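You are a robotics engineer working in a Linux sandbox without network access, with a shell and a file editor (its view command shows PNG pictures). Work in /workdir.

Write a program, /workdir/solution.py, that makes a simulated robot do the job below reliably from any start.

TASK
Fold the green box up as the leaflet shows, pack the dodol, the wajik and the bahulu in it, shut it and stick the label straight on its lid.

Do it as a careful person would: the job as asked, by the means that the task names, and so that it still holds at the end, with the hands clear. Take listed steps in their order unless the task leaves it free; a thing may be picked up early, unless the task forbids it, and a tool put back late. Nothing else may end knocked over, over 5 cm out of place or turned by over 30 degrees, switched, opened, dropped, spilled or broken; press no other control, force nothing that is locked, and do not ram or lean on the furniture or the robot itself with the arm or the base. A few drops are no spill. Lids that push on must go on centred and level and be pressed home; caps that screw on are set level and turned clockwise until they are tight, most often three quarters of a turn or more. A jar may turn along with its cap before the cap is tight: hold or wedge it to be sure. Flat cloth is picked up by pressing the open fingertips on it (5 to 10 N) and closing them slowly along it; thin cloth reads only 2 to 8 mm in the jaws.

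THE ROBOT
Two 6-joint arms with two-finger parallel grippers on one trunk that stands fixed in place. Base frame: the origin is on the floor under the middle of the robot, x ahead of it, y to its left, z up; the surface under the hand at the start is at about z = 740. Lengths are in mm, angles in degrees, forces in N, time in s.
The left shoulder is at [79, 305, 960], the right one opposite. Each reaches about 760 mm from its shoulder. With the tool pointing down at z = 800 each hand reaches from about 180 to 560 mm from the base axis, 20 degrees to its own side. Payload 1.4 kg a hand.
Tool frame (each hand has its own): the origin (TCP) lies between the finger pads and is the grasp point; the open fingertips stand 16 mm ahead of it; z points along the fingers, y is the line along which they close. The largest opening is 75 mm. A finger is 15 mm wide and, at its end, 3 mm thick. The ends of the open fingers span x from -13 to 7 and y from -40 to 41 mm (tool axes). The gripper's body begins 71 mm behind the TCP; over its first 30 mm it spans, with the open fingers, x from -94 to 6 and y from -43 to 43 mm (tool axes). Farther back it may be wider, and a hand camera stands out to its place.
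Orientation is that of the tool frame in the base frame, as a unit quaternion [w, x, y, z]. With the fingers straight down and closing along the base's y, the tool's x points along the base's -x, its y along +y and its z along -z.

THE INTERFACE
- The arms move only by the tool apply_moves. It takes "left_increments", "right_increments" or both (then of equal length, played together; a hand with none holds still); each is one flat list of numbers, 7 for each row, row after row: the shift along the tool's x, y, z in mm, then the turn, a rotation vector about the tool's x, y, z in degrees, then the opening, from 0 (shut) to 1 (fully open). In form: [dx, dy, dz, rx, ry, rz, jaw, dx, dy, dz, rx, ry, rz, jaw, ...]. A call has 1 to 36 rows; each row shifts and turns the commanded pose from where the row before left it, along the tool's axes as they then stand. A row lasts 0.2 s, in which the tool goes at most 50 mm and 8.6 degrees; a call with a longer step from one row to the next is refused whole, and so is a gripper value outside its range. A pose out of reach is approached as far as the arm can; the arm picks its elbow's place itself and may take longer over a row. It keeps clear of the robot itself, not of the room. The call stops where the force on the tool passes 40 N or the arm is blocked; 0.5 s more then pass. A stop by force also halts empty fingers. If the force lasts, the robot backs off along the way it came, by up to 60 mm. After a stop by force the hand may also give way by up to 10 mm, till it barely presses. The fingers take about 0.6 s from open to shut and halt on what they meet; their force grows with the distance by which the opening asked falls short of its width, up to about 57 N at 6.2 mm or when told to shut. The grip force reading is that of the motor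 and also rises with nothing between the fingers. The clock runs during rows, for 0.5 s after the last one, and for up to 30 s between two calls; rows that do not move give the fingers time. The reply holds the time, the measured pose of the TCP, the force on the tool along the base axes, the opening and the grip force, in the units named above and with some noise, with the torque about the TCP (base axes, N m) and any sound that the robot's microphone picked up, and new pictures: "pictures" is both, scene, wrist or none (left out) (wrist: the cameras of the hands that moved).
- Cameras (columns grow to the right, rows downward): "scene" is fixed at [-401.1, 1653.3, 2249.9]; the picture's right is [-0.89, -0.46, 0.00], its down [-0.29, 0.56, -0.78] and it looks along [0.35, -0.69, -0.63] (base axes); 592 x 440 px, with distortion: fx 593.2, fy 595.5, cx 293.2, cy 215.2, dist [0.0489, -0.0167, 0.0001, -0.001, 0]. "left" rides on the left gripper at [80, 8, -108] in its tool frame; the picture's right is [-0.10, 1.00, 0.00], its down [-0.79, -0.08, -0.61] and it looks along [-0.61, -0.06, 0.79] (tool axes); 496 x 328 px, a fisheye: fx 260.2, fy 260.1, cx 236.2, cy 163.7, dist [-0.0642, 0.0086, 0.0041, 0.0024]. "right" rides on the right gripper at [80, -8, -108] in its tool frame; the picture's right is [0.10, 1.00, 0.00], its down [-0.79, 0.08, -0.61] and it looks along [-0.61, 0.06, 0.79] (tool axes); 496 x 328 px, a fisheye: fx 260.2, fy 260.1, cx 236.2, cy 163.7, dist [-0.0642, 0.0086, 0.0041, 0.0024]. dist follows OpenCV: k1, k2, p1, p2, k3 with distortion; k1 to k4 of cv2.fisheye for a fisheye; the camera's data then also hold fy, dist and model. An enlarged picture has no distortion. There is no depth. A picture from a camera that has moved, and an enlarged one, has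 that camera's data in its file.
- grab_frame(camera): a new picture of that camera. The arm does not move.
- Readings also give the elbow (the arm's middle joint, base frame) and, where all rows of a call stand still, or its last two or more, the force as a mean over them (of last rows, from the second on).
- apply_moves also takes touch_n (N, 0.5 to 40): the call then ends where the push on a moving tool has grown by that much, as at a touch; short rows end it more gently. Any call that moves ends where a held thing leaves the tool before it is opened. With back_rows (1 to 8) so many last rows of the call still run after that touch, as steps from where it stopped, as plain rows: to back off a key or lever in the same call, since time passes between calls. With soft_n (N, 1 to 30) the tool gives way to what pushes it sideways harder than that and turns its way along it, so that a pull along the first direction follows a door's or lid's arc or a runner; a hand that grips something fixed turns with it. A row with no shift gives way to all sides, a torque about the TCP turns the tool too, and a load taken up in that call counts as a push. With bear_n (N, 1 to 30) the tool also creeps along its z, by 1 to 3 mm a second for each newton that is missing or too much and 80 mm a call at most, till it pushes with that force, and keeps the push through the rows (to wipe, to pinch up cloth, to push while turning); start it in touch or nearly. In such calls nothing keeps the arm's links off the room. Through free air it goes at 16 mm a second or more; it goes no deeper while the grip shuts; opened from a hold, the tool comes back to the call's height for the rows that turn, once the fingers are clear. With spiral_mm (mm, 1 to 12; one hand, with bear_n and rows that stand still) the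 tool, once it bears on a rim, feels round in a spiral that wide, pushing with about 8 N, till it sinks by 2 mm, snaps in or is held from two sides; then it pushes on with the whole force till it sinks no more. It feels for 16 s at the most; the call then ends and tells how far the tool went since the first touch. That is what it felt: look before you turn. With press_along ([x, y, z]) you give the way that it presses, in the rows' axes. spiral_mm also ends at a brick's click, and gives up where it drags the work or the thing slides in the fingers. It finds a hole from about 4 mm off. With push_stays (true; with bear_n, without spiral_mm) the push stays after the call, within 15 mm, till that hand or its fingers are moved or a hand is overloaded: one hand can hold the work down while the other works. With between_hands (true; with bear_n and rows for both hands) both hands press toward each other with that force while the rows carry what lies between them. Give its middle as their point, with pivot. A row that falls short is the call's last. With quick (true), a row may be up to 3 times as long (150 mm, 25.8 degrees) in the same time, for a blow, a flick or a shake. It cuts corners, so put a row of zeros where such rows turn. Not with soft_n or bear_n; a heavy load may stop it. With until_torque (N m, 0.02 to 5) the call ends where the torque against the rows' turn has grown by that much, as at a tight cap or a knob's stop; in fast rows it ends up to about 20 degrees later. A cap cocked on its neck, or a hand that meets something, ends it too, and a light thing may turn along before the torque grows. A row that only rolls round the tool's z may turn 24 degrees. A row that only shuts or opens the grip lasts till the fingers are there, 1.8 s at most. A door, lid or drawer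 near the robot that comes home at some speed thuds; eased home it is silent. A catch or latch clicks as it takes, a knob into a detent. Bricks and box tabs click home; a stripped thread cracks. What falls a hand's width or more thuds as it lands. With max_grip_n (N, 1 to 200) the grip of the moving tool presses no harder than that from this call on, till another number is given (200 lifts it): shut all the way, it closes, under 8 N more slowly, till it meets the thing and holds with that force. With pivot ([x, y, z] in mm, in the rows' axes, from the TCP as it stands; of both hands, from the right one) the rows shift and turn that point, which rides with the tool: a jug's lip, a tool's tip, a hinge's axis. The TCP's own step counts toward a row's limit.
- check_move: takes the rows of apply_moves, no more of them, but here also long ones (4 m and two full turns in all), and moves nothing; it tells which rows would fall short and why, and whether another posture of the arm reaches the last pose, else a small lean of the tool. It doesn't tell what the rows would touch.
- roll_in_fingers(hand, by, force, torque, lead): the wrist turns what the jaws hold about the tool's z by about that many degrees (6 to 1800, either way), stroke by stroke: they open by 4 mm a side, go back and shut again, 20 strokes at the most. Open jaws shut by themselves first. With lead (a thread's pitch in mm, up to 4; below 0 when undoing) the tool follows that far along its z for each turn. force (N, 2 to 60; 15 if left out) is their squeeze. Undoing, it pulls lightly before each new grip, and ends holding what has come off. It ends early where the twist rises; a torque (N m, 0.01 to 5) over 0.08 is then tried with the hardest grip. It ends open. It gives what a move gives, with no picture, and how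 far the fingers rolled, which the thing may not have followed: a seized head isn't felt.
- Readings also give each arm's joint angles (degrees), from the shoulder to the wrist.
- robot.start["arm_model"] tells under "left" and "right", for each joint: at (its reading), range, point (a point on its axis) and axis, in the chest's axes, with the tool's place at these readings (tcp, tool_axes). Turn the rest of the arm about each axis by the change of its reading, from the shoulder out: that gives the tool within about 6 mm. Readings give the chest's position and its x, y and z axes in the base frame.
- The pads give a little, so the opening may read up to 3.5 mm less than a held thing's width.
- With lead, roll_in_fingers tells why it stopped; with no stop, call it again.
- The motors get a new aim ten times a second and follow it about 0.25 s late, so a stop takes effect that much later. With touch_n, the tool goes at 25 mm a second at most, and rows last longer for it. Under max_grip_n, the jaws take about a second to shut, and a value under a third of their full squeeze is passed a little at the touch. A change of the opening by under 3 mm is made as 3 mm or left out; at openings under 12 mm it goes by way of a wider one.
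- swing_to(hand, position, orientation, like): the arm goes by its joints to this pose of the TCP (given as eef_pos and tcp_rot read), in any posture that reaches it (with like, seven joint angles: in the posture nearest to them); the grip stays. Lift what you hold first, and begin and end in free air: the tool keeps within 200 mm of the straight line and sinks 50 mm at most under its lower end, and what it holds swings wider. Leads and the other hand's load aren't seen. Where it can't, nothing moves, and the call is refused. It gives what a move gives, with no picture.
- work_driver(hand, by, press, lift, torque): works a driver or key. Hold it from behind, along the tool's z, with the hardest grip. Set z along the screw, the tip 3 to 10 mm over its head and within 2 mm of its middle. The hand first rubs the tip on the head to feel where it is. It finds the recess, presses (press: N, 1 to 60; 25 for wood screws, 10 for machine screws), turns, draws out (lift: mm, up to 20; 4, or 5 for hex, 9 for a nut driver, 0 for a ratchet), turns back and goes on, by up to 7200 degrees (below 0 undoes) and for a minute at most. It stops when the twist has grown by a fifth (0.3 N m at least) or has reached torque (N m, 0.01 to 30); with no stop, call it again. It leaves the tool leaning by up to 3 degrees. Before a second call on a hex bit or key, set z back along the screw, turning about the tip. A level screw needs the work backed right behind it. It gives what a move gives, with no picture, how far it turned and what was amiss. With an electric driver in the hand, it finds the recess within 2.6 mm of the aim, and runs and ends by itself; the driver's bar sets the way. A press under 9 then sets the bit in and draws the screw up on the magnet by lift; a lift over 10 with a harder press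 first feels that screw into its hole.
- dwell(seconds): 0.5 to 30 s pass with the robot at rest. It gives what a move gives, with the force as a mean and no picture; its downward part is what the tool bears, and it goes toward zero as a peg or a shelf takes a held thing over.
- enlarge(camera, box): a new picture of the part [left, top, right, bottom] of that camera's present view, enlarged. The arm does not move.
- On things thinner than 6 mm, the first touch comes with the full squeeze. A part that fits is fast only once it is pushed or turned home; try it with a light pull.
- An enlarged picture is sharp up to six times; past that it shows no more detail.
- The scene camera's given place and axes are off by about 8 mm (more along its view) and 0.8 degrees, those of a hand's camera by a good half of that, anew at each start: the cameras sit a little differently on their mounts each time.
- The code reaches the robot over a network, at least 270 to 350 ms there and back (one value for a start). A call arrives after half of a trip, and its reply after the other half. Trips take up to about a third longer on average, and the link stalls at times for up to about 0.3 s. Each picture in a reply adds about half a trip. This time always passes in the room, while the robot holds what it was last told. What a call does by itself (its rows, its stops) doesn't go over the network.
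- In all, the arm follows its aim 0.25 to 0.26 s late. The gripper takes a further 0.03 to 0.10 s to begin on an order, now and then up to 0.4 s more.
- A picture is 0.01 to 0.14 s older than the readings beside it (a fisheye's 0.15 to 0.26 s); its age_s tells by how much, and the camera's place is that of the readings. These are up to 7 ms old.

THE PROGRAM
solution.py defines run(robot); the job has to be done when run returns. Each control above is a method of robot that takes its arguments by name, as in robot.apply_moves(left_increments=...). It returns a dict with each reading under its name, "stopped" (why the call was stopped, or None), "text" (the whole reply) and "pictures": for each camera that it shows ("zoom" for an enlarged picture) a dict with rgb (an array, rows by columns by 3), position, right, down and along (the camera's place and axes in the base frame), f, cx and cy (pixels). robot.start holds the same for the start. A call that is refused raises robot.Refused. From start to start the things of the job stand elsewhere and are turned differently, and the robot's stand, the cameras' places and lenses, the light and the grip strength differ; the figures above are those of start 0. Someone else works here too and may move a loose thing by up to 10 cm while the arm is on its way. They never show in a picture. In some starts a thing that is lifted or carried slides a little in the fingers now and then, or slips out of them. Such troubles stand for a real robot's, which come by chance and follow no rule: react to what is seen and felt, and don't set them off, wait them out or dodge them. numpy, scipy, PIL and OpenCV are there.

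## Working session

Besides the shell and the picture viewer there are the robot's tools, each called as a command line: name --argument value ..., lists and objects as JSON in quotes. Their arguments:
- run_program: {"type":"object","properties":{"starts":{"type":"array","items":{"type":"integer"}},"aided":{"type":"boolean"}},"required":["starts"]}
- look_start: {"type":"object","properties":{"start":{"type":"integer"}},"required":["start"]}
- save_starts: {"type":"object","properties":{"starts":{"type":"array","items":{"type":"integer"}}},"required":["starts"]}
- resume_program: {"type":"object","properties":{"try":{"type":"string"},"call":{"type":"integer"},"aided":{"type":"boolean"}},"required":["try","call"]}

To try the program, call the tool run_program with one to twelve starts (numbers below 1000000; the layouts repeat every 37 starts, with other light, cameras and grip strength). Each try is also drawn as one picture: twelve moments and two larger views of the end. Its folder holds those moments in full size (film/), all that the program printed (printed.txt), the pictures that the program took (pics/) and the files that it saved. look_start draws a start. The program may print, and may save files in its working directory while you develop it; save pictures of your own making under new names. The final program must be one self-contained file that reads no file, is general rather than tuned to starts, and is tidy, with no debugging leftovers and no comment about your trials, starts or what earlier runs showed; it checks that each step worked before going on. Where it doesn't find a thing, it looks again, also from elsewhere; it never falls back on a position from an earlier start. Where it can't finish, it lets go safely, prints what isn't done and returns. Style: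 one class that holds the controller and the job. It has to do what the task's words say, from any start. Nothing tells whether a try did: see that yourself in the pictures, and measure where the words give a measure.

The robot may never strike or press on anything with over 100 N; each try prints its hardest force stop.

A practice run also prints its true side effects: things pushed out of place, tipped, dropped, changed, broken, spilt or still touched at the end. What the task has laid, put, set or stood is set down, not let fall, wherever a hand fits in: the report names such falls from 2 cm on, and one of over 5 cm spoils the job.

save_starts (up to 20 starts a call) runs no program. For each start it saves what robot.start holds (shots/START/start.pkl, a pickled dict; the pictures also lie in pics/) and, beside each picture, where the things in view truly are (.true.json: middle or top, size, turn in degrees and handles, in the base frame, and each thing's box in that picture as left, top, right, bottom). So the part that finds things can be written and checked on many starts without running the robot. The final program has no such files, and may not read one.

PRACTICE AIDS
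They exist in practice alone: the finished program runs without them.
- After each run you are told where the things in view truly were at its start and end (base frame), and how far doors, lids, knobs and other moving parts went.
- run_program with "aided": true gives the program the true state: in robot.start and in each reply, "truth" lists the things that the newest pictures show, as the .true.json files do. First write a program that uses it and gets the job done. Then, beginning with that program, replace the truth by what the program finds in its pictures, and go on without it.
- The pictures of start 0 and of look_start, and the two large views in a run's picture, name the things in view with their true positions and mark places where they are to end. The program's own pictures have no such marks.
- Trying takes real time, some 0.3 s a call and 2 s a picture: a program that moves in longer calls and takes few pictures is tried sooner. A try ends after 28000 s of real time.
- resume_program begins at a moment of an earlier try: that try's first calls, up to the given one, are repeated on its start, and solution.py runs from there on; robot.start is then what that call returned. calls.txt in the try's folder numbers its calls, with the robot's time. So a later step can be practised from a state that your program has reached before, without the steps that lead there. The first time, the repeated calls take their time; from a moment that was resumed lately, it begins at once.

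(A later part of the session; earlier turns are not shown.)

```bash
cd /workdir; cat > e71.py <<'E'
from ed import edit
edit('50_pack.py',
 (('    def tuck_step(self, peak):','    def shut_step('),
 '''    def tuck_step(self, peak):
        """A hand pinches the tuck and turns it over, pressing the box to the table through the lid.

        A lid that leans would slide the box under that press, so it gets less of it and is let bow instead.
        """
        rests = {name: self.angles[name] for name in ("lid", "tuck")}
        start, lid = max(rests["tuck"], 0), rests["lid"]
        bow, press = (np.interp(lid, (0, 10), ends) for ends in ((4, 11), (PINCH_PRESS, 1.2)))
        ways, grip, costs = self.pinch_ways("tuck", (0, 30, -30, 52, -52, 66, -66), (0, 20, -20, 38, -38, 48, -48, 56, -56, 64, -64, 72, -72, 80, -80), start, 26)
        rest = self.set_by(start, peak, TUCK_TIME)

        def at(a, share):
            return self.linked("tuck", grip, {"lid": lid + bow * share, "tuck": a}, rests, press)

        step = self.step("fold the tuck", self.fold, costs, ("tuck", "lid"), above=ways[:1], pinch=ways[1:],
                         over=[at(start + (peak - start) * t, t ** 0.5) for t in np.linspace(0, 1, 9)[1:]],
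                         back=[at(peak + (rest + 8 - peak) * t, 1 - t / 2) for t in (0.33, 0.67, 1)],
                         leave=self.letting_go("tuck", grip, {"lid": lid + bow / 2, "tuck": rest + 8}))
        step.seconds, step.after, step.disturbs = TUCK_TIME, {"tuck": rest}, ["lid"]
        return step

'''),
 ('at(75, 12, rows=5)','at(73, 12, rows=5)'),
 ('leave=[at(79, 16), at(79, 72, 4), at(79, 100, 24)]','leave=[at(78, 16), at(78, 72, 4), at(78, 100, 24)]'))
E
PYTHONPATH=. python3 e71.py; ./mk.sh x2; grep -n "friction\|mu" sim/sim.py | cut -c1-200 | head; grep -n "mu" sim/s6.py | cut -c1-260; cd sim; (TAG=a N=1 python3 s7.py shut_lid "dict(wing=93,lid=19,tuck=40)" "(440,60,-120)") 2>&1 | tail -8 & (TAG=b N=1 python3 s7.py shut_lid "dict(wing=93,lid=13,tuck=0)" "(440,60,-120)") 2>&1 | tail -8; wait; for t in a b; do grep -v "look\|KEY" out/run_start9_$t/out.txt | sed -E 's/ (lbe|lfe|liw|llw|low|lwt|rbe|rfe|riw|rlw|row|rwt|fw|bw)=[^ ]+//g' | cut -c1-200; done
```

```text
3:import mujoco as mj
20:        def geom(body, name, V, rgb, mu=.5, mass=None, ct=(1, 1), extra=''):
28:            return f'<geom name="{name}#{k}" {shape} friction="{mu} .005 .0001" mass="{mass if mass is not None else H.volume * 1e-9 * CARD_DENSITY}" contype="{ct[0]}" conaffinity="{ct[1]}" {extra}
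29:        X_ = '<geom name="table#" type="plane" pos="0 0 .74" size="2 2 .1" friction=".55 .005 .0001" contype="1" conaffinity="7"/>'
42:                X_ += f'<body name="{h}{i}" gravcomp="1"><inertial pos="{S(a.points[min(i + 1, 5)] / 1e3)}" mass="{(.3, .6, .6, .3, .2, .5)[i]}" diaginertia=".002 .002 .002"/><joint name="{h}{i}" p
80:        s.m = m = mj.MjModel.from_xml_string(f'<mujoco><compiler angle="degree" autolimits="true"/><option timestep=".002" integrator="implicitfast" cone="elliptic" impratio="{IMPRATIO}" noslip_ite
184:            t = np.float32(dd) / np.minimum(D[..., 0], -1e-6); ok = t < zb[y0:y1, x0:x1]
1:"""s6.py 'list of dict(lid,tuck,el,et,mu,k,mf,place,seed)' : one shut attempt (or n) each"""
16:        if n.startswith('table'): r.m.geom_friction[g, 0] = c.get('mu', .4); r.m.geom_priority[g] = 1
/workdir/sim/out/run_start9_a/prog.py", line 2634, in shut_lid
    self.advance(steps)
    ~~~~~~~~~~~~^^^^^^^
  File "/workdir/sim/out/run_start9_a/prog.py", line 2199, in advance
    raise Snag("no step can be done with the box where it is")
prog.Snag: no step can be done with the box where it is

a 43 {'lid': (19, 20), 'tuck': (41, 41)} moved [0. 0. 0.] [[-587.0, -485.0, 9.0], [-636.0, -397.0, 9.0], [-685.0, -310.0, 9.0]]
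/workdir/sim/out/run_start9_b/prog.py", line 2634, in shut_lid
    self.advance(steps)
    ~~~~~~~~~~~~^^^^^^^
  File "/workdir/sim/out/run_start9_b/prog.py", line 2199, in advance
    raise Snag("no step can be done with the box where it is")
prog.Snag: no step can be done with the box where it is

b 43 {'lid': (12, 14), 'tuck': (0, 0)} moved [0. 0. 0.] [[-587.0, -485.0, 9.0], [-636.0, -397.0, 9.0], [-685.0, -310.0, 9.0]]
   SOUND heard click, click
   SOUND heard click, click
```

```bash
cd /workdir; cat > t54.py <<'E'
exec(open('/workdir/why.py').read())
import re
def before(run,title):
    txt=open(f'/workdir/runs/{run}/out.txt').read(); return ck(run,int(re.findall(r'^steps (\d+)',txt[:txt.index('=== '+title)],re.M)[-1]))
if __name__=='__main__':
  for run in ('045_start57','045_start63','045_start38'):
    p=before(run,'fold the tuck'); P('slack',p.slack); p.slack=0
    why(p,[(0,p.tuck_step(k)) for k in (102,95)])
    s=p.tuck_step(102); g=s.gaps['left'].reshape(7,2,15).round(); P(g[:,0].astype(int)); 
E
python3 t54.py
```

```text
slack 0
box [470. 147. -98.] edge 178 {'front': 90, 'back': 90, 'lid': 10, 'left front ear': 90, 'left back ear': 90, 'left outer': 90, 'left top': 80, 'left inner': 100, 'left wing': 91, 'right front ear': 90, 'right back ear': 90, 'right outer': 90, 'right top': 80, 'right inner': 100, 'right wing': 93} {}
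  0 fold the tuck ok [0, 0] {'l': {'front': -2}, 'r': {'front': -2}} here [0, 0] holders  arr False
  0 fold the tuck ok [63, 63] {'l': {}, 'r': {}} here [0, 0] holders  arr False
  grips [('slide by front', [0, 0]), ('slide by left outer', [0, 0]), ('slide by right outer', [0, 0])]
  map 7211 7211
[[ -2  -9  -3 -10  -9 -13  -8 -14  -9 -13  -9 -16 -10 -14 -15]
 [ -2  -9  -3 -21  -9 -18 -10 -18  -9 -21  -9 -22 -11 -22 -13]
 [ -2  -9  -3 -10  -9 -10  -8 -12  -9 -12  -9 -12  -7 -13 -11]
 [ -2  -9  -3 -12  -9 -13  -4 -19  -4 -38  -7 -37  -8 -37  -8]
 [ -2  -7  -3  -6  -9  -9  -8  -7  -9  -9  -9  -8 -10  -8 -17]
 [ -2  -9  -3 -12  -3 -13  -7 -19  -5 -38  -6 -40  -5 -40  -6]
 [ -6  -7  -3  -5  -9  -6 -19  -6 -19  -6 -20  -6 -24  -6 -22]]
slack 0
box [504. -75. -48.] edge 278 {'front': 91, 'back': 89, 'lid': 10, 'tuck': -28, 'left front ear': 90, 'left back ear': 90, 'left outer': 90, 'left top': 80, 'left inner': 100, 'left wing': 94, 'right front ear': 90, 'right back ear': 90, 'right outer': 90, 'right top': 80, 'right inner': 100, 'right wing': 90} {}
  0 fold the tuck ok [0, 0] {'l': {'front': -2, 'left top': 2}, 'r': {'front': -2, 'left top': 2}} here [0, 0] holders  arr False
  0 fold the tuck ok [61, 61] {'l': {}, 'r': {}} here [0, 0] holders  arr False
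  grips [('slide by front', [0, 4]), ('slide by left outer', [0, 0]), ('slide by right outer', [0, 0])]
  map 4464 4464
[[ -2  -7  -2 -13  -7 -15  -4 -15  -6 -14  -5 -14 -10 -12 -17]
 [ -2  -7  -2 -18  -7 -18  -7 -17  -7 -21  -6 -22  -9 -22 -12]
 [ -2  -7  -2 -10  -7  -9  -4 -12  -6 -11  -5 -12  -5 -11 -15]
 [ -2  -7  -2 -16  -7 -18  -4 -22  -4 -36  -7 -35  -8 -36  -8]
 [ -2  -5  -2  -8  -7  -7  -9  -9  -7  -8  -8  -7 -10  -6 -17]
 [ -2  -7  -2 -16  -2 -18  -5 -22  -7 -38  -5 -40  -6 -40  -5]
 [ -4  -6  -4  -6  -7  -6 -19  -6 -21  -6 -21  -6 -24  -6 -22]]
slack 4
box [ 414.  119. -123.] edge 134 {'front': 92, 'back': 88, 'lid': 11, 'tuck': 9, 'left front ear': 90, 'left back ear': 90, 'left outer': 90, 'left top': 80, 'left inner': 100, 'left wing': 95, 'right front ear': 90, 'right back ear': 90, 'right outer': 90, 'right top': 80, 'right inner': 100, 'right wing': 91} {}
  0 fold the tuck ok [0, 0] {'l': {'front': -2, 'left top': 2, 'left inner': 3}, 'r': {'front': -2, 'left top': 2, 'left inner': 3}} here [0, 0] holders  arr False
  0 fold the tuck ok [61, 61] {'l': {}, 'r': {}} here [0, 0] holders  arr False
  grips [('slide by front', [0, 1]), ('slide by left outer', [0, 0]), ('slide by right outer', [0, 0])]
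  map 5415 5415
[[ -2  -7  -2 -14  -7 -14  -5 -14  -7 -15  -6 -13 -10 -11 -16]
 [ -2  -7  -2 -17  -7 -16  -7 -18  -8 -21  -7 -22 -10 -22 -13]
 [ -2  -8  -2  -9  -7  -9  -5 -11  -7 -11  -6 -12  -6 -10 -11]
 [ -2  -7  -2 -11  -8 -13  -5 -19  -4 -35  -6 -34  -9 -36  -9]
 [ -3  -6  -2  -9  -7  -7  -8  -8  -7  -9  -8  -7 -10  -5 -17]
 [ -2  -7  -2 -11  -2 -13  -6 -19  -6 -38  -7 -40  -5 -40  -6]
 [ -4  -7  -5  -6  -7  -6 -19  -5 -20  -6 -21  -6 -24  -6 -24]]
```

```bash
cd /workdir; cat > e72.py <<'E'
from ed import edit
edit('50_pack.py',
 ('''((4, 11), (PINCH_PRESS, 1.2)))
''','''((4, 9), (PINCH_PRESS, 0.6)))
        peak = min(peak, peak + 14 - lid - bow)
'''),
 ('a["lid"] < 45 and a["tuck"] < 48','a["lid"] < 30 and a["tuck"] < 44'))
E
PYTHONPATH=. python3 e72.py; ./mk.sh x2; python3 - <<'E'
s=open('/workdir/sim/s7.py').read()
s=s.replace("def sw():","""for g in range(r.m.ngeom):
    if r.m.geom(g).name.startswith('table'): r.m.geom_friction[g, 0] = float(os.environ.get('MU', .3)); r.m.geom_priority[g] = 1
def sw():""")
open('/workdir/sim/s7.py','w').write(s)
E
sed -n 10,24p sim/s6.py | cut -c1-220; grep -n "def crease\|kc\b\|3\.7\|s\.k\b" sim/sim.py | cut -c1-220 | head -5
cd sim; (TAG=a N=1 python3 s7.py shut_lid "dict(wing=93,lid=12,tuck=8)" "(414,119,-122)") 2>&1 | tail -3 & (TAG=b N=1 python3 s7.py shut_lid "dict(wing=93,lid=13,tuck=0)" "(440,60,-120)") 2>&1 | tail -3; wait; for t in a b; do grep -v "look\|KEY" out/run_start9_$t/out.txt | sed -E 's/ (lbe|lfe|liw|llw|low|lwt|rbe|rfe|riw|rlw|row|rwt|fw)=[^ ]+//g' | cut -c1-200; done
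```

```text
            a = r.m.jnt_qposadr[r.m.body(k).jntadr[0]]; P = inv(p.offset) @ p.box @ planar((i - 1) * 53, 3, 0, 12.3); r.d.qpos[a:a + 3] = P[:3, 3] / 1e3; r.d.qpos[a + 3:a + 7] = Rotation.from_matrix(P[:3, :3]).as_quat()[
        r.idle(.5); p.views = []; r.frames = []; log = r.__dict__.pop('log'); base[place] = pickle.dumps((p.__dict__ | dict(robot=None), r, p.robot.n))
    state, r, calls = pickle.loads(base[place]); p = prog.Dev(r); p.__dict__.update({a: b for a, b in state.items() if a != 'robot'}); r.log = prog.OUT; r.film = bool(c.get('film'))
    p.random = np.random.default_rng(c.get('seed', 0)); r.lidk = c.get('k', 3.7)
    for g in range(r.m.ngeom):
        n = r.m.geom(g).name
        if n.startswith('table'): r.m.geom_friction[g, 0] = c.get('mu', .4); r.m.geom_priority[g] = 1
        if 'finger' in n: r.m.geom_friction[g, 0] = c.get('mf', .55)
        if ' pad' in n: r.m.geom_friction[g, 0] = c.get('mp', 1.)
    for m, e in (('lid', 'el'), ('tuck', 'et')):
        i = r.cn.index(m); r.d.qpos[r.ca[i]] = np.radians(c[m]); r.rest[i] = c[m]; p.angles[m] = c[m] + c.get(e, 0)
    r.idle(.5); out = []
    P = lambda s, job, phase, **o: (prog.Packer.play(s, job, phase, **o), out.append('%s %.0f/%.0f' % (phase[:4] if isinstance(phase, str) else '*', *(np.degrees(r.d.qpos[r.ca[r.cn.index(m)]]) for m in ('lid', 'tuck'))))
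    prog.Dev.play = P
    def begin(s, job):
a 50 {'lid': (17, 13), 'tuck': (8, 8)} moved [ 62. -23. -16.] [[-56.0, 6.0, 12.0], [-4.0, 6.0, 12.0], [51.0, 10.0, 12.0]]
b 50 {'lid': (17, 14), 'tuck': (0, 0)} moved [ 2. 77. -0.] [[-64.0, 6.0, 12.0], [-15.0, -0.0, 12.0], [38.0, 6.0, 12.0]]
   SOUND heard click, click
=== slide by front by right t=95.6 cost -28 along [-2.9  0.  -9.6] box [ 413.9  117.7 -122. ] to [ 474.3   98.2 -138. ]
[47] pinch t=107.9 | r tip[ 38.5 -52.9  35.3] err[-0.   1.3 -1.6] F[ 0.3 -0.6  6.3] w2.9 g40 B409,109,741,-122,0 bw=89.2 l=12.9 tf=8.4
[49] leave t=112.6 | r tip[ 37.9 -52.   91.7] err[-1.   2.1  1.8] F[ 4.7 -0.  -3.2] w34.0 g0 B470,87,741,-138,0 bw=89.1 l=12.9 tf=8.4
   SOUND heard click, click
=== slide by front by right t=95.6 cost -27 along [-2.9  0.  -9.6] box [ 441.3   58.3 -120. ] to [ 441.3  138.3 -120. ]
[47] pinch t=106.7 | r tip[ 39.4 -54.1  35.1] err[ 0.3  0.2 -1.6] F[ 2.3 -1.   6.1] w2.8 g40 B435,51,741,-119,0 bw=89.0 l=13.9
[49] leave t=111.8 | r tip[ 38.2 -54.1  91.6] err[-0.8  0.   1.7] F[ 3.8 -0.7 -3.1] w34.0 g0 B435,127,741,-120,0 bw=88.9 l=13.9
```

```bash
cd /workdir; python3 - <<'E'
s=open('/workdir/sim/s7.py').read()
s=s.replace("    b0 = prog.true_place(p)\n","    b0 = prog.true_place(p); p.angles['lid'] = p.now('lid') + float(os.environ.get('EL', -1)); p.angles['back'] = 89.5; t0 = p.now('tuck')\n").replace("keep(r)","    if p.now('tuck') > t0 + 8: break\nkeep(r)")
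open('/workdir/sim/s7.py','w').write(s)
E
cd sim; (TAG=a N=3 MU=.25 python3 s7.py shut_lid "dict(wing=93,lid=12,tuck=8)" "(474,98,-138)") 2>&1 | tail -3 & (TAG=b N=3 EL=-3 python3 s7.py shut_lid "dict(wing=93,lid=13,tuck=0)" "(441,138,-120)") 2>&1 | tail -3; wait; for t in a b; do grep -v "look\|KEY" out/run_start9_$t/out.txt | sed -E 's/ (lbe|lfe|liw|llw|low|lwt|rbe|rfe|riw|rlw|row|rwt|fw)=[^ ]+//g' | cut -c1-200; done
```

```text
b 54 {'lid': (19, 20), 'tuck': (50, 48)} moved [ 6. -8. -8.] [[-45.0, -3.0, 12.0], [21.0, -8.0, 12.0], [67.0, -8.0, 12.0]]
a 58 {'lid': (15, 21), 'tuck': (53, 47)} moved [ 5. -6. -7.] [[-47.0, -3.0, 12.0], [5.0, -4.0, 12.0], [67.0, -8.0, 12.0]]
   SOUND heard click, click
=== fold the tuck by right t=95.6 cost -2 along [-9.   1.4 -4.1] box [ 474.    97.4 -137.6] 
[47] pinch t=107.4 | r tip[-37.7  19.  202.3] err[-5.  -2.6 -0.6] F[-1.3 -0.6  4.1] w2.0 g40 B475,80,744,-137,1 bw=89.4 l=19.0 tf=0.9
[48] over t=111.5 | r tip[-38.5 -18.2 150. ] err[-0.8  1.5 -0.6] F[5.9 1.7 5.2] w2.5 g40 B478,85,745,-146,2 bw=89.3 l=27.3 tf=82.5
[50] back t=137.6 | r tip[-38.2 -11.1 173.6] err[-0.4  1.6 -0.4] F[-7.4 -2.3 -2.6] w2.6 g40 B472,82,744,-144,1 bw=89.2 l=22.8 tf=52.7
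[51] leave t=139.9 | r tip[-37.4 -67.5 188.1] err[ 0.4 -1.4  0.6] F[9.2 4.7 2.6] w34.0 g0 B473,83,741,-144,0 bw=89.2 l=20.6 tf=47.2
   SOUND heard click, click
=== fold the tuck by right t=95.6 cost 7 along [-9.   0.8 -4.3] box [ 440.   138.1 -120.2] 
[47] pinch t=107.7 | r tip[-35.7  28.4 203.4] err[-2.9 -0.6 -1.3] F[-1.1  0.4  5.5] w2.5 g40 B449,113,746,-119,3 bw=89.2 l=23.0 tf=-11.3
[48] over t=111.9 | r tip[-36.4 -14.9 150.6] err[-0.8  0.3 -0.9] F[ 5.4 -0.5  5.3] w2.5 g40 B448,125,747,-130,3 bw=89.1 l=27.9 tf=82.0
[50] back t=138.1 | r tip[-35.3  -6.4 174.1] err[ 0.4  1.9 -0.5] F[-7.3 -0.4 -2.8] w2.7 g40 B441,119,744,-127,1 bw=89.2 l=22.7 tf=52.8
[51] leave t=140.3 | r tip[-35.7 -62.8 188.3] err[-0.  -1.3 -0.1] F[ 1.7  1.1 -4. ] w34.0 g0 B441,121,741,-127,0 bw=89.2 l=19.8 tf=47.7
```

```bash
cd /workdir; sed -n '/def tuck_step/,/def shut_step/p' src/50_pack.py; grep -n "rest\[" sim/sim.py | cut -c1-330
```

```text
    def tuck_step(self, peak):
        """A hand pinches the tuck and turns it over, pressing the box to the table through the lid.

        A lid that leans would slide the box under that press, so it gets less of it and is let bow instead.
        """
        rests = {name: self.angles[name] for name in ("lid", "tuck")}
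        start, lid = max(rests["tuck"], 0), rests["lid"]
        bow, press = (np.interp(lid, (0, 10), ends) for ends in ((4, 9), (PINCH_PRESS, 0.6)))
        peak = min(peak, peak + 14 - lid - bow)
        ways, grip, costs = self.pinch_ways("tuck", (0, 30, -30, 52, -52, 66, -66), (0, 20, -20, 38, -38, 48, -48, 56, -56, 64, -64, 72, -72, 80, -80), start, 26)
        rest = self.set_by(start, peak, TUCK_TIME)

        def at(a, share):
            return self.linked("tuck", grip, {"lid": lid + bow * share, "tuck": a}, rests, press)

        step = self.step("fold the tuck", self.fold, costs, ("tuck", "lid"), above=ways[:1], pinch=ways[1:],
                         over=[at(start + (peak - start) * t, t ** 0.5) for t in np.linspace(0, 1, 9)[1:]],
                         back=[at(peak + (rest + 8 - peak) * t, 1 - t / 2) for t in (0.33, 0.67, 1)],
                         leave=self.letting_go("tuck", grip, {"lid": lid + bow / 2, "tuck": rest + 8}))
        step.seconds, step.after, step.disturbs = TUCK_TIME, {"tuck": rest}, ["lid"]
        return step

    def shut_step(self, heel, bent=140):
```

```bash
cd /workdir; grep -n "rest" sim/sim.py | cut -c1-420; cd sim; cp ../src/50_pack.py /tmp/50_new.py; (TAG=a N=3 MU=.3 EL=0 python3 s7.py shut_lid "dict(wing=93,lid=0,tuck=4)" "(441,138,-120)") 2>&1 | tail -1 & (TAG=b N=3 EL=0 MU=.3 python3 s7.py shut_lid "dict(wing=93,lid=12,tuck=4)" "(441,138,-120)") 2>&1 | tail -1; wait; for t in a b; do grep -v "look\|KEY" out/run_start9_$t/out.txt | sed -E 's/ (lbe|lfe|liw|llw|low|lwt|rbe|rfe|riw|rlw|row|rwt|fw)=[^ ]+//g' | cut -c1-200; done
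```

```text
83:        s.clen = np.array([P.panels[k].length for k in s.cn]) * R.uniform(.8, 1.25); s.rest = np.zeros(len(s.cn)); s.peak = np.zeros(len(s.cn))
b 52 {'lid': (12, 17), 'tuck': (54, 50)} moved [ 9. -6.  2.] [[-67.0, -9.0, 12.0], [4.0, -8.0, 12.0], [66.0, -9.0, 12.0]]
a 53 {'lid': (8, 9), 'tuck': (59, 57)} moved [ 18. -13.  -0.] [[-25.0, -7.0, 12.0], [21.0, 3.0, 12.0], [67.0, -7.0, 12.0]]
   SOUND heard click, click
=== fold the tuck by right t=95.6 cost -7 along [-7.4  0.5 -6.7] box [ 440.2  137.7 -120. ] 
[47] pinch t=107.0 | r tip[-33.7  51.5 205.3] err[ 0.5 -1.2 -0.6] F[-5.5  1.8  4.7] w2.8 g40 B431,128,742,-119,0 bw=88.8 tf=5.0
[48] over t=111.0 | r tip[-33.6  12.  159. ] err[ 0.1  0.1 -0.1] F[ 7.8 -0.8  8.8] w2.8 g40 B435,126,741,-120,0 bw=88.8 l=7.1 tf=100.0
[50] back t=137.2 | r tip[-33.   16.9 179. ] err[ 0.7  0.6 -2.4] F[ 1.3 -0.5  0.1] w2.8 g40 B453,116,741,-120,0 bw=89.2 l=15.8 tf=54.6
[51] leave t=139.4 | r tip[-33.8 -36.9 200.3] err[-0.1 -1.5  0.1] F[ 1.5  1.2 -3.8] w34.0 g0 B453,116,741,-120,0 bw=89.2 l=8.9 tf=57.3
   SOUND heard click, click
=== fold the tuck by right t=95.6 cost 7 along [-8.3  1.6 -5.4] box [ 440.6  137.6 -120.2] 
[47] pinch t=107.9 | r tip[-59.1  20.7 201.5] err[-3.6 -1.  -1.2] F[-0.6  0.1  5.5] w2.6 g40 B441,126,743,-119,1 bw=89.2 l=18.1 tf=-1.1
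[48] over t=112.1 | r tip[-58.8 -16.5 147.4] err[ 0.3  2.2 -2.8] F[6.5 0.2 4.6] w2.7 g40 B442,126,742,-121,0 bw=89.3 l=25.3 tf=84.1
[50] back t=138.3 | r tip[-58.3 -10.1 171.3] err[ 0.9  1.9 -1.7] F[-8.2 -0.8 -1.9] w2.8 g40 B444,123,741,-118,0 bw=89.2 l=21.9 tf=55.2
[51] leave t=140.5 | r tip[-59.1 -67.  185.7] err[ 0.1 -1.6 -0.3] F[ 2.   1.2 -3.6] w34.0 g0 B444,123,741,-117,0 bw=89.2 l=17.3 tf=49.6
```

```bash
cd /workdir; cat > t55.py <<'E'
exec(open('/workdir/why.py').read())
import re,json
from PIL import Image
def replay(run,title,lock=True,last=99):
    txt=open(f'/workdir/runs/{run}/out.txt').read(); k=int(re.findall(r'^steps (\d+)',txt[:txt.index('=== '+title)],re.M)[-1])
    p=ck(run,k); n0=int(re.findall(r'call(\d+)',glob.glob(f'/workdir/runs/{run}/ck{k}_call*.pkl')[0])[0])
    L=pickle.load(open(f'/workdir/runs/{run}/log.pkl','rb')); out=[]
    p.adjust=lambda *a:Packer.adjust(p,1); p.joints=lambda h:Packer.joints(p,h); p.width=lambda h:p.reply[h+'_grip_width']
    for v in [v for v in L['views'] if v['n']>n0][:last]:
        h=v['h']; p.reply=v['reply']
        for a in p.arms.values(): a.push=np.zeros(6)
        view=p.prepare(h,v['camera']); p.angles=dict(v['angles']); p.unsure=dict(v['unsure'])
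        if lock:
            p.angles.update(front=89.5,back=91 if p.angles['lid']>80 else 89); p.unsure.pop('front'); p.unsure.pop('back')
        p.box_places.append(v['box'][0]); p.touched=True; p.adjust()
        f=Packer.look(p,h,view,v['guesses']); T=v['truth']; b=T['green box']; M=p.offset@planar(*b['centre'][:2],b['yaw'])
        d=inv(M)@p.box; out.append((v,view,f))
        P(run[4:],v['n'],h[0],'NONE' if not f else f"hits {f.hits} {f.share:.2f} stray {f.stray} lid {p.angles['lid']:.0f}({T['green box lid']['now']:.0f}) tuck {p.angles['tuck']:.0f}({T['green box tuck flap']['now']:.0f}) off {d[:2,3].round()} {heading(d):.0f} seen {f.seen['lid'].sum()}/{len(f.seen['lid'])} doubt {f.doubt['lid']:.1f}",len(v['guesses']))
    return p,out
if __name__=='__main__':
    for s in sys.argv[1:]: replay('045_start'+s,'shut the lid',last=9)
E
(python3 t55.py 47 48 > v/r1.txt 2>&1 &) ; python3 t55.py 57 63 41; sleep 1; cat v/r1.txt
```

```text
start57 583 r hits 123 0.83 stray 0 lid 22(22) tuck 35(36) off [0. 1.] -0 seen 0/0 doubt 0.7 1
start57 606 r hits 224 0.71 stray 0 lid 55(54) tuck 32(29) off [-8.  5.] -1 seen 0/0 doubt 0.4 8
start57 608 r NONE 8
start57 610 l hits 237 0.65 stray 17 lid 92(67) tuck 90(21) off [4. 2.] -1 seen 0/0 doubt 1.9 8
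start57 613 r NONE 1
start57 616 l hits 130 0.56 stray 20 lid 94(47) tuck 90(30) off [1. 0.] -1 seen 0/0 doubt 1.7 1
start57 634 l hits 90 0.71 stray 4 lid 51(54) tuck 87(30) off [-1.  2.] -0 seen 0/0 doubt 1.1 1
start57 646 r hits 129 0.71 stray 4 lid 53(54) tuck 47(34) off [2. 1.] -1 seen 0/0 doubt 0.3 1
start57 689 l hits 210 0.68 stray 0 lid 54(54) tuck 44(34) off [-1.  1.] -1 seen 0/0 doubt 0.8 1
start63 728 l hits 114 0.80 stray 0 lid 14(12) tuck 50(49) off [ 0. -1.] 1 seen 0/0 doubt 0.7 1
start63 747 l hits 80 0.88 stray 0 lid 75(76) tuck 107(100) off [-2.  3.] 0 seen 0/0 doubt 1.3 8
start63 750 l hits 105 0.88 stray 0 lid 78(76) tuck 107(100) off [-1. -2.] 0 seen 0/0 doubt 0.9 1
start63 757 l hits 154 0.77 stray 2 lid 89(78) tuck 107(100) off [ -2. -11.] 0 seen 0/0 doubt 0.4 4
start63 760 r hits 116 0.72 stray 0 lid 92(78) tuck 107(100) off [-2. -1.] 0 seen 0/0 doubt 1.8 1
start63 776 r hits 169 0.72 stray 1 lid 91(78) tuck 107(100) off [ 1. -2.] 0 seen 0/0 doubt 0.7 1
start63 789 r hits 113 0.66 stray 0 lid 90(75) tuck 107(101) off [-2. -1.] 0 seen 0/0 doubt 2.0 1
start63 793 l hits 156 0.59 stray 43 lid 91(75) tuck 107(101) off [-1. -1.] 0 seen 0/0 doubt 1.8 1
start63 801 l hits 175 0.63 stray 37 lid 90(78) tuck 107(100) off [-2. -0.] 1 seen 0/0 doubt 1.9 1
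start41 653 l hits 77 0.85 stray 0 lid 1(-0) tuck 58(56) off [ 5. -2.] -0 seen 0/0 doubt 0.6 1
start41 672 l hits 63 0.77 stray 0 lid 74(75) tuck 98(101) off [-13.   3.] -1 seen 0/0 doubt 2.0 8
start41 676 r hits 81 0.77 stray 0 lid 85(75) tuck 98(101) off [-4.  0.] -0 seen 0/0 doubt 1.8 1
start41 683 r hits 93 0.88 stray 0 lid 84(91) tuck 98(88) off [-1. -1.] -0 seen 0/0 doubt 2.2 4
start41 688 l hits 160 0.63 stray 0 lid 84(91) tuck 99(88) off [-1. -2.] -0 seen 0/0 doubt 0.9 1
start41 692 r hits 263 0.80 stray 0 lid 82(91) tuck 97(88) off [-1.  1.] -0 seen 0/0 doubt 0.6 1
start41 699 r hits 244 0.87 stray 0 lid 90(91) tuck 99(88) off [-3. -1.] -0 seen 0/0 doubt 0.8 4
start41 704 l hits 155 0.78 stray 0 lid 84(91) tuck 99(88) off [-2. -2.] -0 seen 0/0 doubt 0.8 1
start41 708 r hits 266 0.83 stray 0 lid 84(91) tuck 100(88) off [-2. -0.] -0 seen 0/0 doubt 0.4 1
start47 686 l NONE 1
start47 689 l hits 72 0.85 stray 2 lid -4(0) tuck 59(44) off [18. -3.] 0 seen 0/0 doubt 0.8 8
start47 692 l hits 67 0.91 stray 0 lid -0(0) tuck 51(44) off [1. 0.] 1 seen 0/0 doubt 0.7 1
start47 714 l hits 128 0.94 stray 0 lid 89(88) tuck 90(91) off [-0.  1.] -0 seen 0/0 doubt 0.9 8
start47 716 r hits 143 0.89 stray 0 lid 89(88) tuck 90(91) off [-1. -2.] 0 seen 0/0 doubt 2.0 1
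start47 733 r hits 181 0.74 stray 0 lid 90(88) tuck 90(91) off [-0. -2.] 0 seen 0/0 doubt 1.7 1
start47 746 r hits 163 0.70 stray 69 lid 90(82) tuck 90(97) off [ 2. -3.] -0 seen 0/0 doubt 0.5 1
start47 748 l hits 162 0.68 stray 0 lid 89(82) tuck 90(97) off [-1.  2.] -1 seen 0/0 doubt 1.2 1
start47 750 r hits 193 0.75 stray 44 lid 89(82) tuck 90(97) off [ 2. -2.] 0 seen 0/0 doubt 0.8 1
start48 695 l hits 64 0.85 stray 0 lid -8(-10) tuck 57(56) off [ 2. -3.] -1 seen 0/0 doubt 0.6 1
start48 714 l hits 74 0.60 stray 0 lid 37(46) tuck 92(86) off [-5.  0.] -1 seen 0/0 doubt 2.5 8
start48 718 l NONE 1
start48 721 l hits 141 0.45 stray 1 lid 53(46) tuck 80(86) off [ 4. -9.] -0 seen 0/0 doubt 1.5 1
start48 723 l hits 109 0.53 stray 0 lid 48(46) tuck 79(86) off [-1. -1.] 0 seen 0/0 doubt 1.2 1
start48 727 l hits 123 0.59 stray 9 lid 56(46) tuck 81(86) off [-1. -2.] 1 seen 0/0 doubt 1.0 1
start48 730 l hits 98 0.65 stray 22 lid 54(46) tuck 75(86) off [2. 6.] -0 seen 0/0 doubt 1.4 1
start48 749 l hits 59 0.49 stray 3 lid 72(62) tuck 98(106) off [ 2. -7.] -0 seen 0/0 doubt 1.8 8
start48 752 l hits 66 0.71 stray 0 lid 72(62) tuck 107(106) off [-0. -4.] -0 seen 0/0 doubt 1.7 1
```

```bash
cd /workdir; for s in 41 47 53 54 55 48 63 57; do echo "## $s"; ./fl.sh 045_start$s '=== shut the lid' 60 230 | grep -E "\] (home|press|f-[0-9]+|away|leave) |===|INSPECT" | sed -E 's/ w[0-9.]+ g[0-9]+//; s/cost.*//; s/ B[-0-9,.]+//' | awk '/lay the|peel/{exit} {print}' | head -12; done
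```

```text
## 41
=== shut the lid by left t=1709.8 
[666] home t=1745.0 | l tip[-16.1 -35.3  72.5] err[-2.7  7.8  4.2] F[-2.1  1.3 17.2] bw=90.7 l=82.2 tf=103.5
[668] leave t=1748.2 | l tip[-14.3 -39.2 134.8] err[-1.   3.9 -3.6] F[-0.2 -1.4 -1.6] l=75.0 tf=101.1
[670] away t=1752.0 | l tip[-13.6  53.5 237.4] err[-0.8 -1.4 -2.8] F[-3.6 -0.5 -1.3] bw=90.8 l=75.0 tf=101.1
   INSPECT True {'lid': (85, 75)}
=== press the lid home by right t=1752.0 
[681] press t=1779.4 | r tip[-56.7 -37.6  82.5] err[-1.8  2.1  2.7] F[-0.4 -0.7 -1.3] bw=91.2 l=91.4 tf=88.2
[682] leave t=1781.1 | r tip[-55.2 -41.3 135.6] err[-0.3 -1.6 -0.2] F[ 0.4  0.  -0.6] bw=91.2 l=91.4 tf=88.2
   INSPECT True {'tuck': (98, 88)}
   INSPECT True {'tuck': (99, 88)}
=== press the lid home by right t=1796.4 
[697] press t=1820.7 | r tip[-52.6 -37.4  80.3] err[2.3 0.2 0. ] F[ 0.6  0.8 -1.5] bw=91.2 l=91.3 tf=88.3
## 47
=== shut the lid by left t=1885.3 
   INSPECT True {'front': (68, 90), 'tuck': (58, 44), 'place': array([ 12.5, -16.2,   0.2])}
=== shut the lid by left t=1896.9 
[705] home t=1927.2 | l tip[ -1.2 -28.7  65.8] err[-9.4 10.  -2.7] F[-2.   2.5 18. ] bw=90.1 l=91.5 tf=87.7
[707] press t=1929.5 | l tip[ -2.6 -30.3  64.6] err[-10.9   8.5  -3.9] F[-0.6  3.  20.3] bw=90.1 l=91.5 tf=87.7
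[710] leave t=1947.5 | l tip[  6.7 -34.1 136.1] err[-2.1  4.7 -2.3] F[-0.4 -0.2 -2. ] bw=90.4 l=88.5 tf=91.0
[712] away t=1951.2 | l tip[  7.7  63.3 236.1] err[-2.1  0.7 -2.3] F[-2.2 -1.1 -2. ] bw=90.4 l=88.5
   INSPECT True {'place': array([-13.5, -13.2,  14.6])}
## 53
=== shut the lid by right t=1706.8 
[655] f-10 t=1737.8 | r tip[47.1  0.4 82. ] err[ 3.8 10.8  7.5] F[ 0.3 -0.8 13.9] bw=91.0 l=39.7 tf=144.1
[657] f-13 t=1745.5 | r tip[47.1  0.1 82. ] err[ 3.8 10.5  7.5] F[-0.1 -1.  17. ] bw=91.0 l=39.8 tf=144.0
[659] f-12 t=1755.9 | r tip[48.4 11.4 79.2] err[ 5.2 47.2 10.5] F[ 2.7  3.1 22.9] bw=87.9 l=43.1 tf=95.7
[660] leave t=1758.7 | r tip[ 46.2 -32.  135.8] err[ 3.4  4.2 -2.9] F[-0.1 -0.1  0.4] bw=90.2 l=19.0 tf=85.8
[662] away t=1762.4 | r tip[ 43.4  59.  239.6] err[ 0.9 -1.3 -1.7] F[-0.2  0.7  0.9] bw=90.1 l=17.7 tf=85.7
=== shut the lid by right t=1762.4 
[679] home t=1792.4 | r tip[  6.8 -39.4  65. ] err[12.4  4.4 -4.4] F[ 1.5 -0.6 16.2] bw=91.1 l=91.5 tf=88.1
[681] press t=1794.7 | r tip[  8.2 -38.9  63.6] err[13.9  4.9 -5.8] F[ 2.  -0.9 22.4] bw=91.1 l=91.5 tf=88.1
[684] leave t=1812.7 | r tip[ -2.9 -41.5 133. ] err[ 2.9  2.4 -6.3] F[ 0.1 -0.6 -1.5] bw=91.0 l=90.9 tf=88.8
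[686] away t=1815.7 | r tip[ -4.1  13.2 199.3] err[ 2.  -1.5 -3.6] F[ 3.4 -2.3 -0.4] bw=91.0 l=90.9 tf=88.8
## 54
=== shut the lid by left t=1670.4 
[660] home t=1706.2 | l tip[ 23.4 -34.4  66.6] err[-9.5  6.  -1.5] F[-3.   3.8 19.7] bw=90.9 l=91.5 tf=88.0
[662] press t=1708.3 | l tip[ 19.  -37.6  61. ] err[-13.9   2.8  -7.1] F[-1.1  4.3 23.3] bw=91.1 l=91.4 tf=88.1
[665] leave t=1726.2 | l tip[ 30.5 -36.8 136. ] err[-2.8  3.6 -2.1] F[ 1.1  1.  -0.3] bw=91.1 l=80.2 tf=97.9
[667] away t=1729.7 | l tip[ 30.6  59.  235.7] err[-3.7  0.9 -3.3] F[-0.5 -2.7 -0.9] bw=91.1 l=80.2 tf=97.9
=== press the lid home by left t=1729.7 
[677] press t=1749.2 | l tip[-56.9 -36.7  78.2] err[-2.2  1.5 -2. ] F[ 1.7  0.8 -1.9] bw=91.2 l=91.3 tf=88.3
[678] leave t=1750.8 | l tip[-57.2 -37.6 134.3] err[-2.4  0.6 -1.8] F[-0.8  0.1 -0.1] bw=91.2 l=91.3 tf=88.3
   INSPECT True {'tuck': (101, 88)}
## 55
=== shut the lid by right t=1714.8 
[667] home t=1746.8 | r tip[ -0.7 -41.3  65.9] err[ 5.3  1.6 -3.4] F[ 0.4  0.7 14.8] bw=91.1 l=91.5 tf=88.3
[669] press t=1749.0 | r tip[  2.4 -41.8  63.7] err[ 8.4  1.1 -5.6] F[ 0.1  0.4 21.4] bw=91.1 l=91.4 tf=88.3
[672] leave t=1767.0 | r tip[ -6.4 -40.  137.2] err[-0.3  2.8 -2.1] F[ 2.3 -0.3 -0.5] bw=91.1 l=90.6 tf=89.0
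[674] away t=1770.5 | r tip[ -6.7  59.2 244.8] err[-0.9 -0.4  0.1] F[ 2.5 -2.1 -2. ] bw=91.1 l=90.6
   INSPECT True {'lid': (79, 91)}
=== press the lid home by right t=1770.5 
[684] press t=1791.6 | r tip[-54.6 -39.2  73.3] err[ 2.2  0.2 -7. ] F[-0.   0.3 -1. ] bw=91.2 l=91.3 tf=88.2
[685] leave t=1793.2 | r tip[-55.2 -39.1 133.2] err[ 1.5  0.8 -3.1] F[-0.8  0.  -0.6] bw=91.2 l=91.3 tf=88.2
   INSPECT True {'tuck': (99, 88)}
## 48
=== shut the lid by left t=1841.2 
[708] home t=1874.1 | l tip[ 33.2 -39.3  75.1] err[-1.1  3.3  5.3] F[-3.9 -1.5 23.5] bw=91.2 l=78.0 tf=99.5
[710] leave t=1877.2 | l tip[ 34.4 -43.2 136.6] err[-0.  -0.6 -3.2] F[ 0.8 -0.  -0.8] bw=91.0 l=46.4 tf=86.1
[712] away t=1880.9 | l tip[ 36.9  76.5 240.2] err[ 1.7 -5.  -5.3] F[-1.4 -2.3 -2.1] bw=91.0 l=46.4 tf=86.1
   INSPECT True {'place': array([-4.8, 11.6, -0.2])}
   INSPECT True {'lid': (56, 46)}
=== shut the lid by left t=1909.0 
[743] home t=1938.7 | l tip[  1.6 -36.1  74.8] err[1.6 7.2 9.9] F[ 0.9  0.9 20.3] l=78.0 tf=99.7
[745] leave t=1941.8 | l tip[ -0.5 -45.9 130.2] err[-0.5 -2.7 -4.7] F[ 1.5  0.2 -1.1] l=62.1 tf=105.9
[747] away t=1943.5 | l tip[  1.6 -31.3 153.8] err[ 1.6 -3.4 -3.2] F[ 2.7  0.6 -0.3] bw=91.1 l=62.1 tf=105.9
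   INSPECT True {'lid': (73, 62)}
=== press the lid home by left t=1943.5 
## 63
=== shut the lid by left t=1884.2 
[741] home t=1917.8 | l tip[-21.5 -35.4  76.3] err[-3.5  8.2  5.6] F[-2.8 -0.6 19.7] bw=91.0 l=78.2 tf=99.2
[743] leave t=1920.8 | l tip[-20.1 -39.  139.6] err[-2.3  4.6 -1.1] F[ 0.4  0.2 -1.5] l=76.0 tf=100.4
[745] away t=1924.0 | l tip[-17.7  25.9 233. ] err[-0.3 -0.9  0. ] F[-3.9 -2.1 -1.9] bw=90.8 l=76.0 tf=100.4
=== press the lid home by left t=1924.0 
[755] press t=1944.4 | l tip[-48.7 -36.3  84.9] err[6.  2.1 3.9] F[ 0.8 -1.4  0.2] bw=90.9 l=77.7 tf=99.5
[756] leave t=1946.0 | l tip[-54.9 -37.2 137.6] err[-0.1  1.   0.6] F[-0.8 -0.9 -0.8] bw=90.9 l=77.7 tf=99.5
   INSPECT True {'lid': (91, 78), 'place': array([-10.7,  -8.1,   0.4])}
## 57
=== shut the lid by right t=1561.2 
[596] home t=1596.2 | r tip[ 52.7 -34.3  70. ] err[ 7.   6.5 -0. ] F[ 1.7 -0.2 16.8] bw=91.2 l=87.3 tf=25.0
[598] press t=1598.3 | r tip[ 54.3 -34.3  68. ] err[ 8.6  6.5 -2. ] F[ 1.6 -0.  21.7] bw=91.2 l=87.4 tf=22.9
[601] leave t=1616.4 | r tip[ 45.8 -38.2 138.1] err[ 1.   2.3 -2. ] F[ 0.2  0.4 -0.3] bw=91.2 l=54.4 tf=28.6
   INSPECT True {'lid': (92, 67), 'tuck': (90, 21)}
```

```bash
cd /workdir; cat > e73.py <<'E'
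from ed import edit
edit('50_pack.py',
 (('    def press_step(self, title, points, force):','    # ---------------------------------------------------------------- labelling'),
 '''    def press_step(self, title, points, force):
        """Shut fingertips press straight down on some points of the lid, one after the other, and last near its front edge."""
        turns, tilts = uprights()
        ways, hop = [], 14 + 95 * cos(min(self.angles["lid"], 90))
        for point in *points, LID - 40 * Y:
            above = to(pose(turns, point + hop * Z), force=0 * Z, rows=3)
            ways += [above, to(pose(turns, point), force=-2 * Z, rows=2), to(force=-force * Z, rows=2), to(rows=2), dict(above)]
        step = self.step(title, self.press, tilts / 3, tuple(self.panels), above=[to(pose(turns, points[0] + 70 * Z), jaw=OPEN)],
                         near=[to(jaw=0, rows=3), to(pose(turns, points[0] + (hop + 1) * Z))], press=ways[:-1],
                         leave=[ways[-1], to(pose(turns, LID - 40 * Y + 70 * Z))])
        step.after, step.mishaps = {"lid": 90, "tuck": 90}, [{"lid": 78, "tuck": 100}, {"lid": 54, "tuck": 45}]
        return step

    def press(self, job):
        """Presses on the lid, and feels whether it lies down on the walls."""
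        self.begin(job)
        self.play(job, "near", max_grip_n=200)
        self.settle(job.hand)
        self.play(job, "press")
        self.lid_home = self.shortfall(job.hand) < 5
        self.play(job, "leave")

    def shut_lid(self):
        """One try at shutting the lid, at a place where it can then be labelled. Tells whether it was shut already."""
        a, steps = self.angles, []
        self.lid_home &= a["lid"] > 70
        if self.lid_home:
            a.update(lid=90, tuck=90)
            return True
        if a["lid"] < 30:
            steps = [(abs(yaw) / 10, self.wing_step(side + " wing", yaw)) for side in HANDS if a[side + " wing"] < 82 for yaw in (0, 18, -18)]
            steps = steps or [(rank, self.tuck_step(peak)) for rank, peak in ((0, 102), (1, 95)) if a["tuck"] < 44]
        if a["lid"] > 64:
            steps = [(0, self.press_step("press the lid home", [LID - 40 * Y + x * X for x in (0, 50, -50)], 15))]
        if not steps:
            lay = self.lay_step(dict.fromkeys(self.peels(), 0))
            steps = [(abs(heel - 46), self.shut_step(heel)) for heel in (46, 50, 42)]
            for _, step in steps:
                step.needs = [lay] * (self.slack < 12)
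        self.advance(steps)
        return False

'''),
 ('''        h = job.hand

        def short():
            return self.where(h)[2, 3] - self.arms[h].goal[2, 3]

        self.begin(job)
''','''        h = job.hand
        self.begin(job)
'''),
 ('''    def shut(self, job):
''','''    def shortfall(self, h):
        """How far above their aim the fingertips have been held up."""
        return self.where(h)[2, 3] - self.arms[h].goal[2, 3]

    def shut(self, job):
'''),
 ('if short() > 4:','if self.shortfall(h) > 4:'),('if short() > 8:','if self.shortfall(h) > 8:'),('if short() < 3:','if self.shortfall(h) < 3:'),
 ('self.wait(FLAP_TIME)\n        self.play(job, "leave")\n        self.play(job, "away")','self.wait(CREEP / 2)\n        self.play(job, "leave")\n        self.play(job, "away")'),
 ('"press the label on", spots, 7)','"press the label on", spots, 11)'))
edit('10_arm.py',('        self.label_hold = None\n','        self.lid_home = False\n        self.label_hold = None\n'))
E
PYTHONPATH=. python3 e73.py; sed -i 's/self.wait(CREEP \/ 2)\n        self.play(job, "leave")/X/' src/50_pack.py; sed -n '/def shut(self/,/def press_step/p' src/50_pack.py; sed -n 24,50p dry.py | cut -c1-240; sed -n '/def advance/,/def fold_tray/p' src/40_fold.py | grep -n "failures"
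```

```text
    def shut(self, job):
        h = job.hand
        self.begin(job)
        for phase in ("near", "over", "wedge", "down"):
            self.play(job, phase, max_grip_n=200)
            if phase != "wedge":
                self.settle(h)
        home = "home"
        for harder, firmer in job.step.harder:
            if self.shortfall(h) > 4:
                home = firmer
                self.play(job, harder)
                self.wait(CREEP / 2)
        if self.shortfall(h) > 8:
            return self.play(job, job.step.back)
        self.play(job, home)
        if self.shortfall(h) < 3:
            self.angles.update(tuck=90, back=91)
            self.play(job, "press")
            self.wait(CREEP / 2)
        self.play(job, "leave")
        self.play(job, "away")

    def press_step(self, title, points, force):
    def persist(s, lack, f, n):
        if 'dodol' in lack or 'not shut' in lack: pickle.dump(s.__dict__|dict(get_bearings=None), open(f'/workdir/sim/out/dry{s.n}_{lack.split()[1]}.pkl','wb'))
        if lack.split()[1] == STOP: raise Snag('stop')
        if s.skip and s.skip not in lack: return
        s.skip=None; Packer.persist(s, lack, f, n)
    def label_on_lid(s): return shift(LID) if s.log[-1].startswith('lay') else None
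    def begin(s, job):
        t=job.step.title
        s.log.append('>%d,%d,%d'%tuple(np.r_[job.way[-1,:2,3],heading(job.way[-1])]) if hasattr(job,'way') else re.sub(r' from.*','',t).replace('left ','l').replace('right ','r').replace('lever ','L').replace('fold ','F').replace('push ','P
        Packer.begin(s, job); s.ok=True
    def nudge(s, job):
        Packer.nudge(s, job); s.log.append('nudge')
    def recover(s, e):
        if sum(x[0]=='!' for x in s.log)>10: raise RuntimeError('stuck')
        os.environ.get('TB') and traceback.print_exc()
        s.log.append('!'+str(e).split()[-1]); s.ok=False; Packer.recover(s,e)
    def inspect(s, h, after, *more):
        s.clock += 3
        if s.ok:
            s.angles.update(after)
            if s.log[-1]=='liftlid': s.angles['tuck']=7
            if s.log[-1]=='pushback': s.angles['lid']=float(os.environ.get('LID',7))
            if any('outer' in k and v>85 for k,v in after.items()): s.angles.update({k:90 for k in s.angles if 'ear' in k and k.split()[0] in list(after)[0]},front=88,back=87)
            if len(s.log)>1 and s.log[-1]=='makeroom':
                for k,v in s.packed.items(): s.packed[k]=planar(np.sign(v[0,3])*54,3,0,3)
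            if 'ear' not in s.log[-1] and s.log[-1][0] in '>F': s.box_places.append(s.box_places[-1]+s.random.normal(0,1,3)*(6,6,2))
        s.ok=False
6:        ranked = sorted(((rank + 3 * self.failures.get(step.title, 0), step) for rank, step in steps), key=lambda s: s[0])
27:            self.failures = {}
29:            self.failures[job.step.title] = self.failures.get(job.step.title, 0) + 1
```

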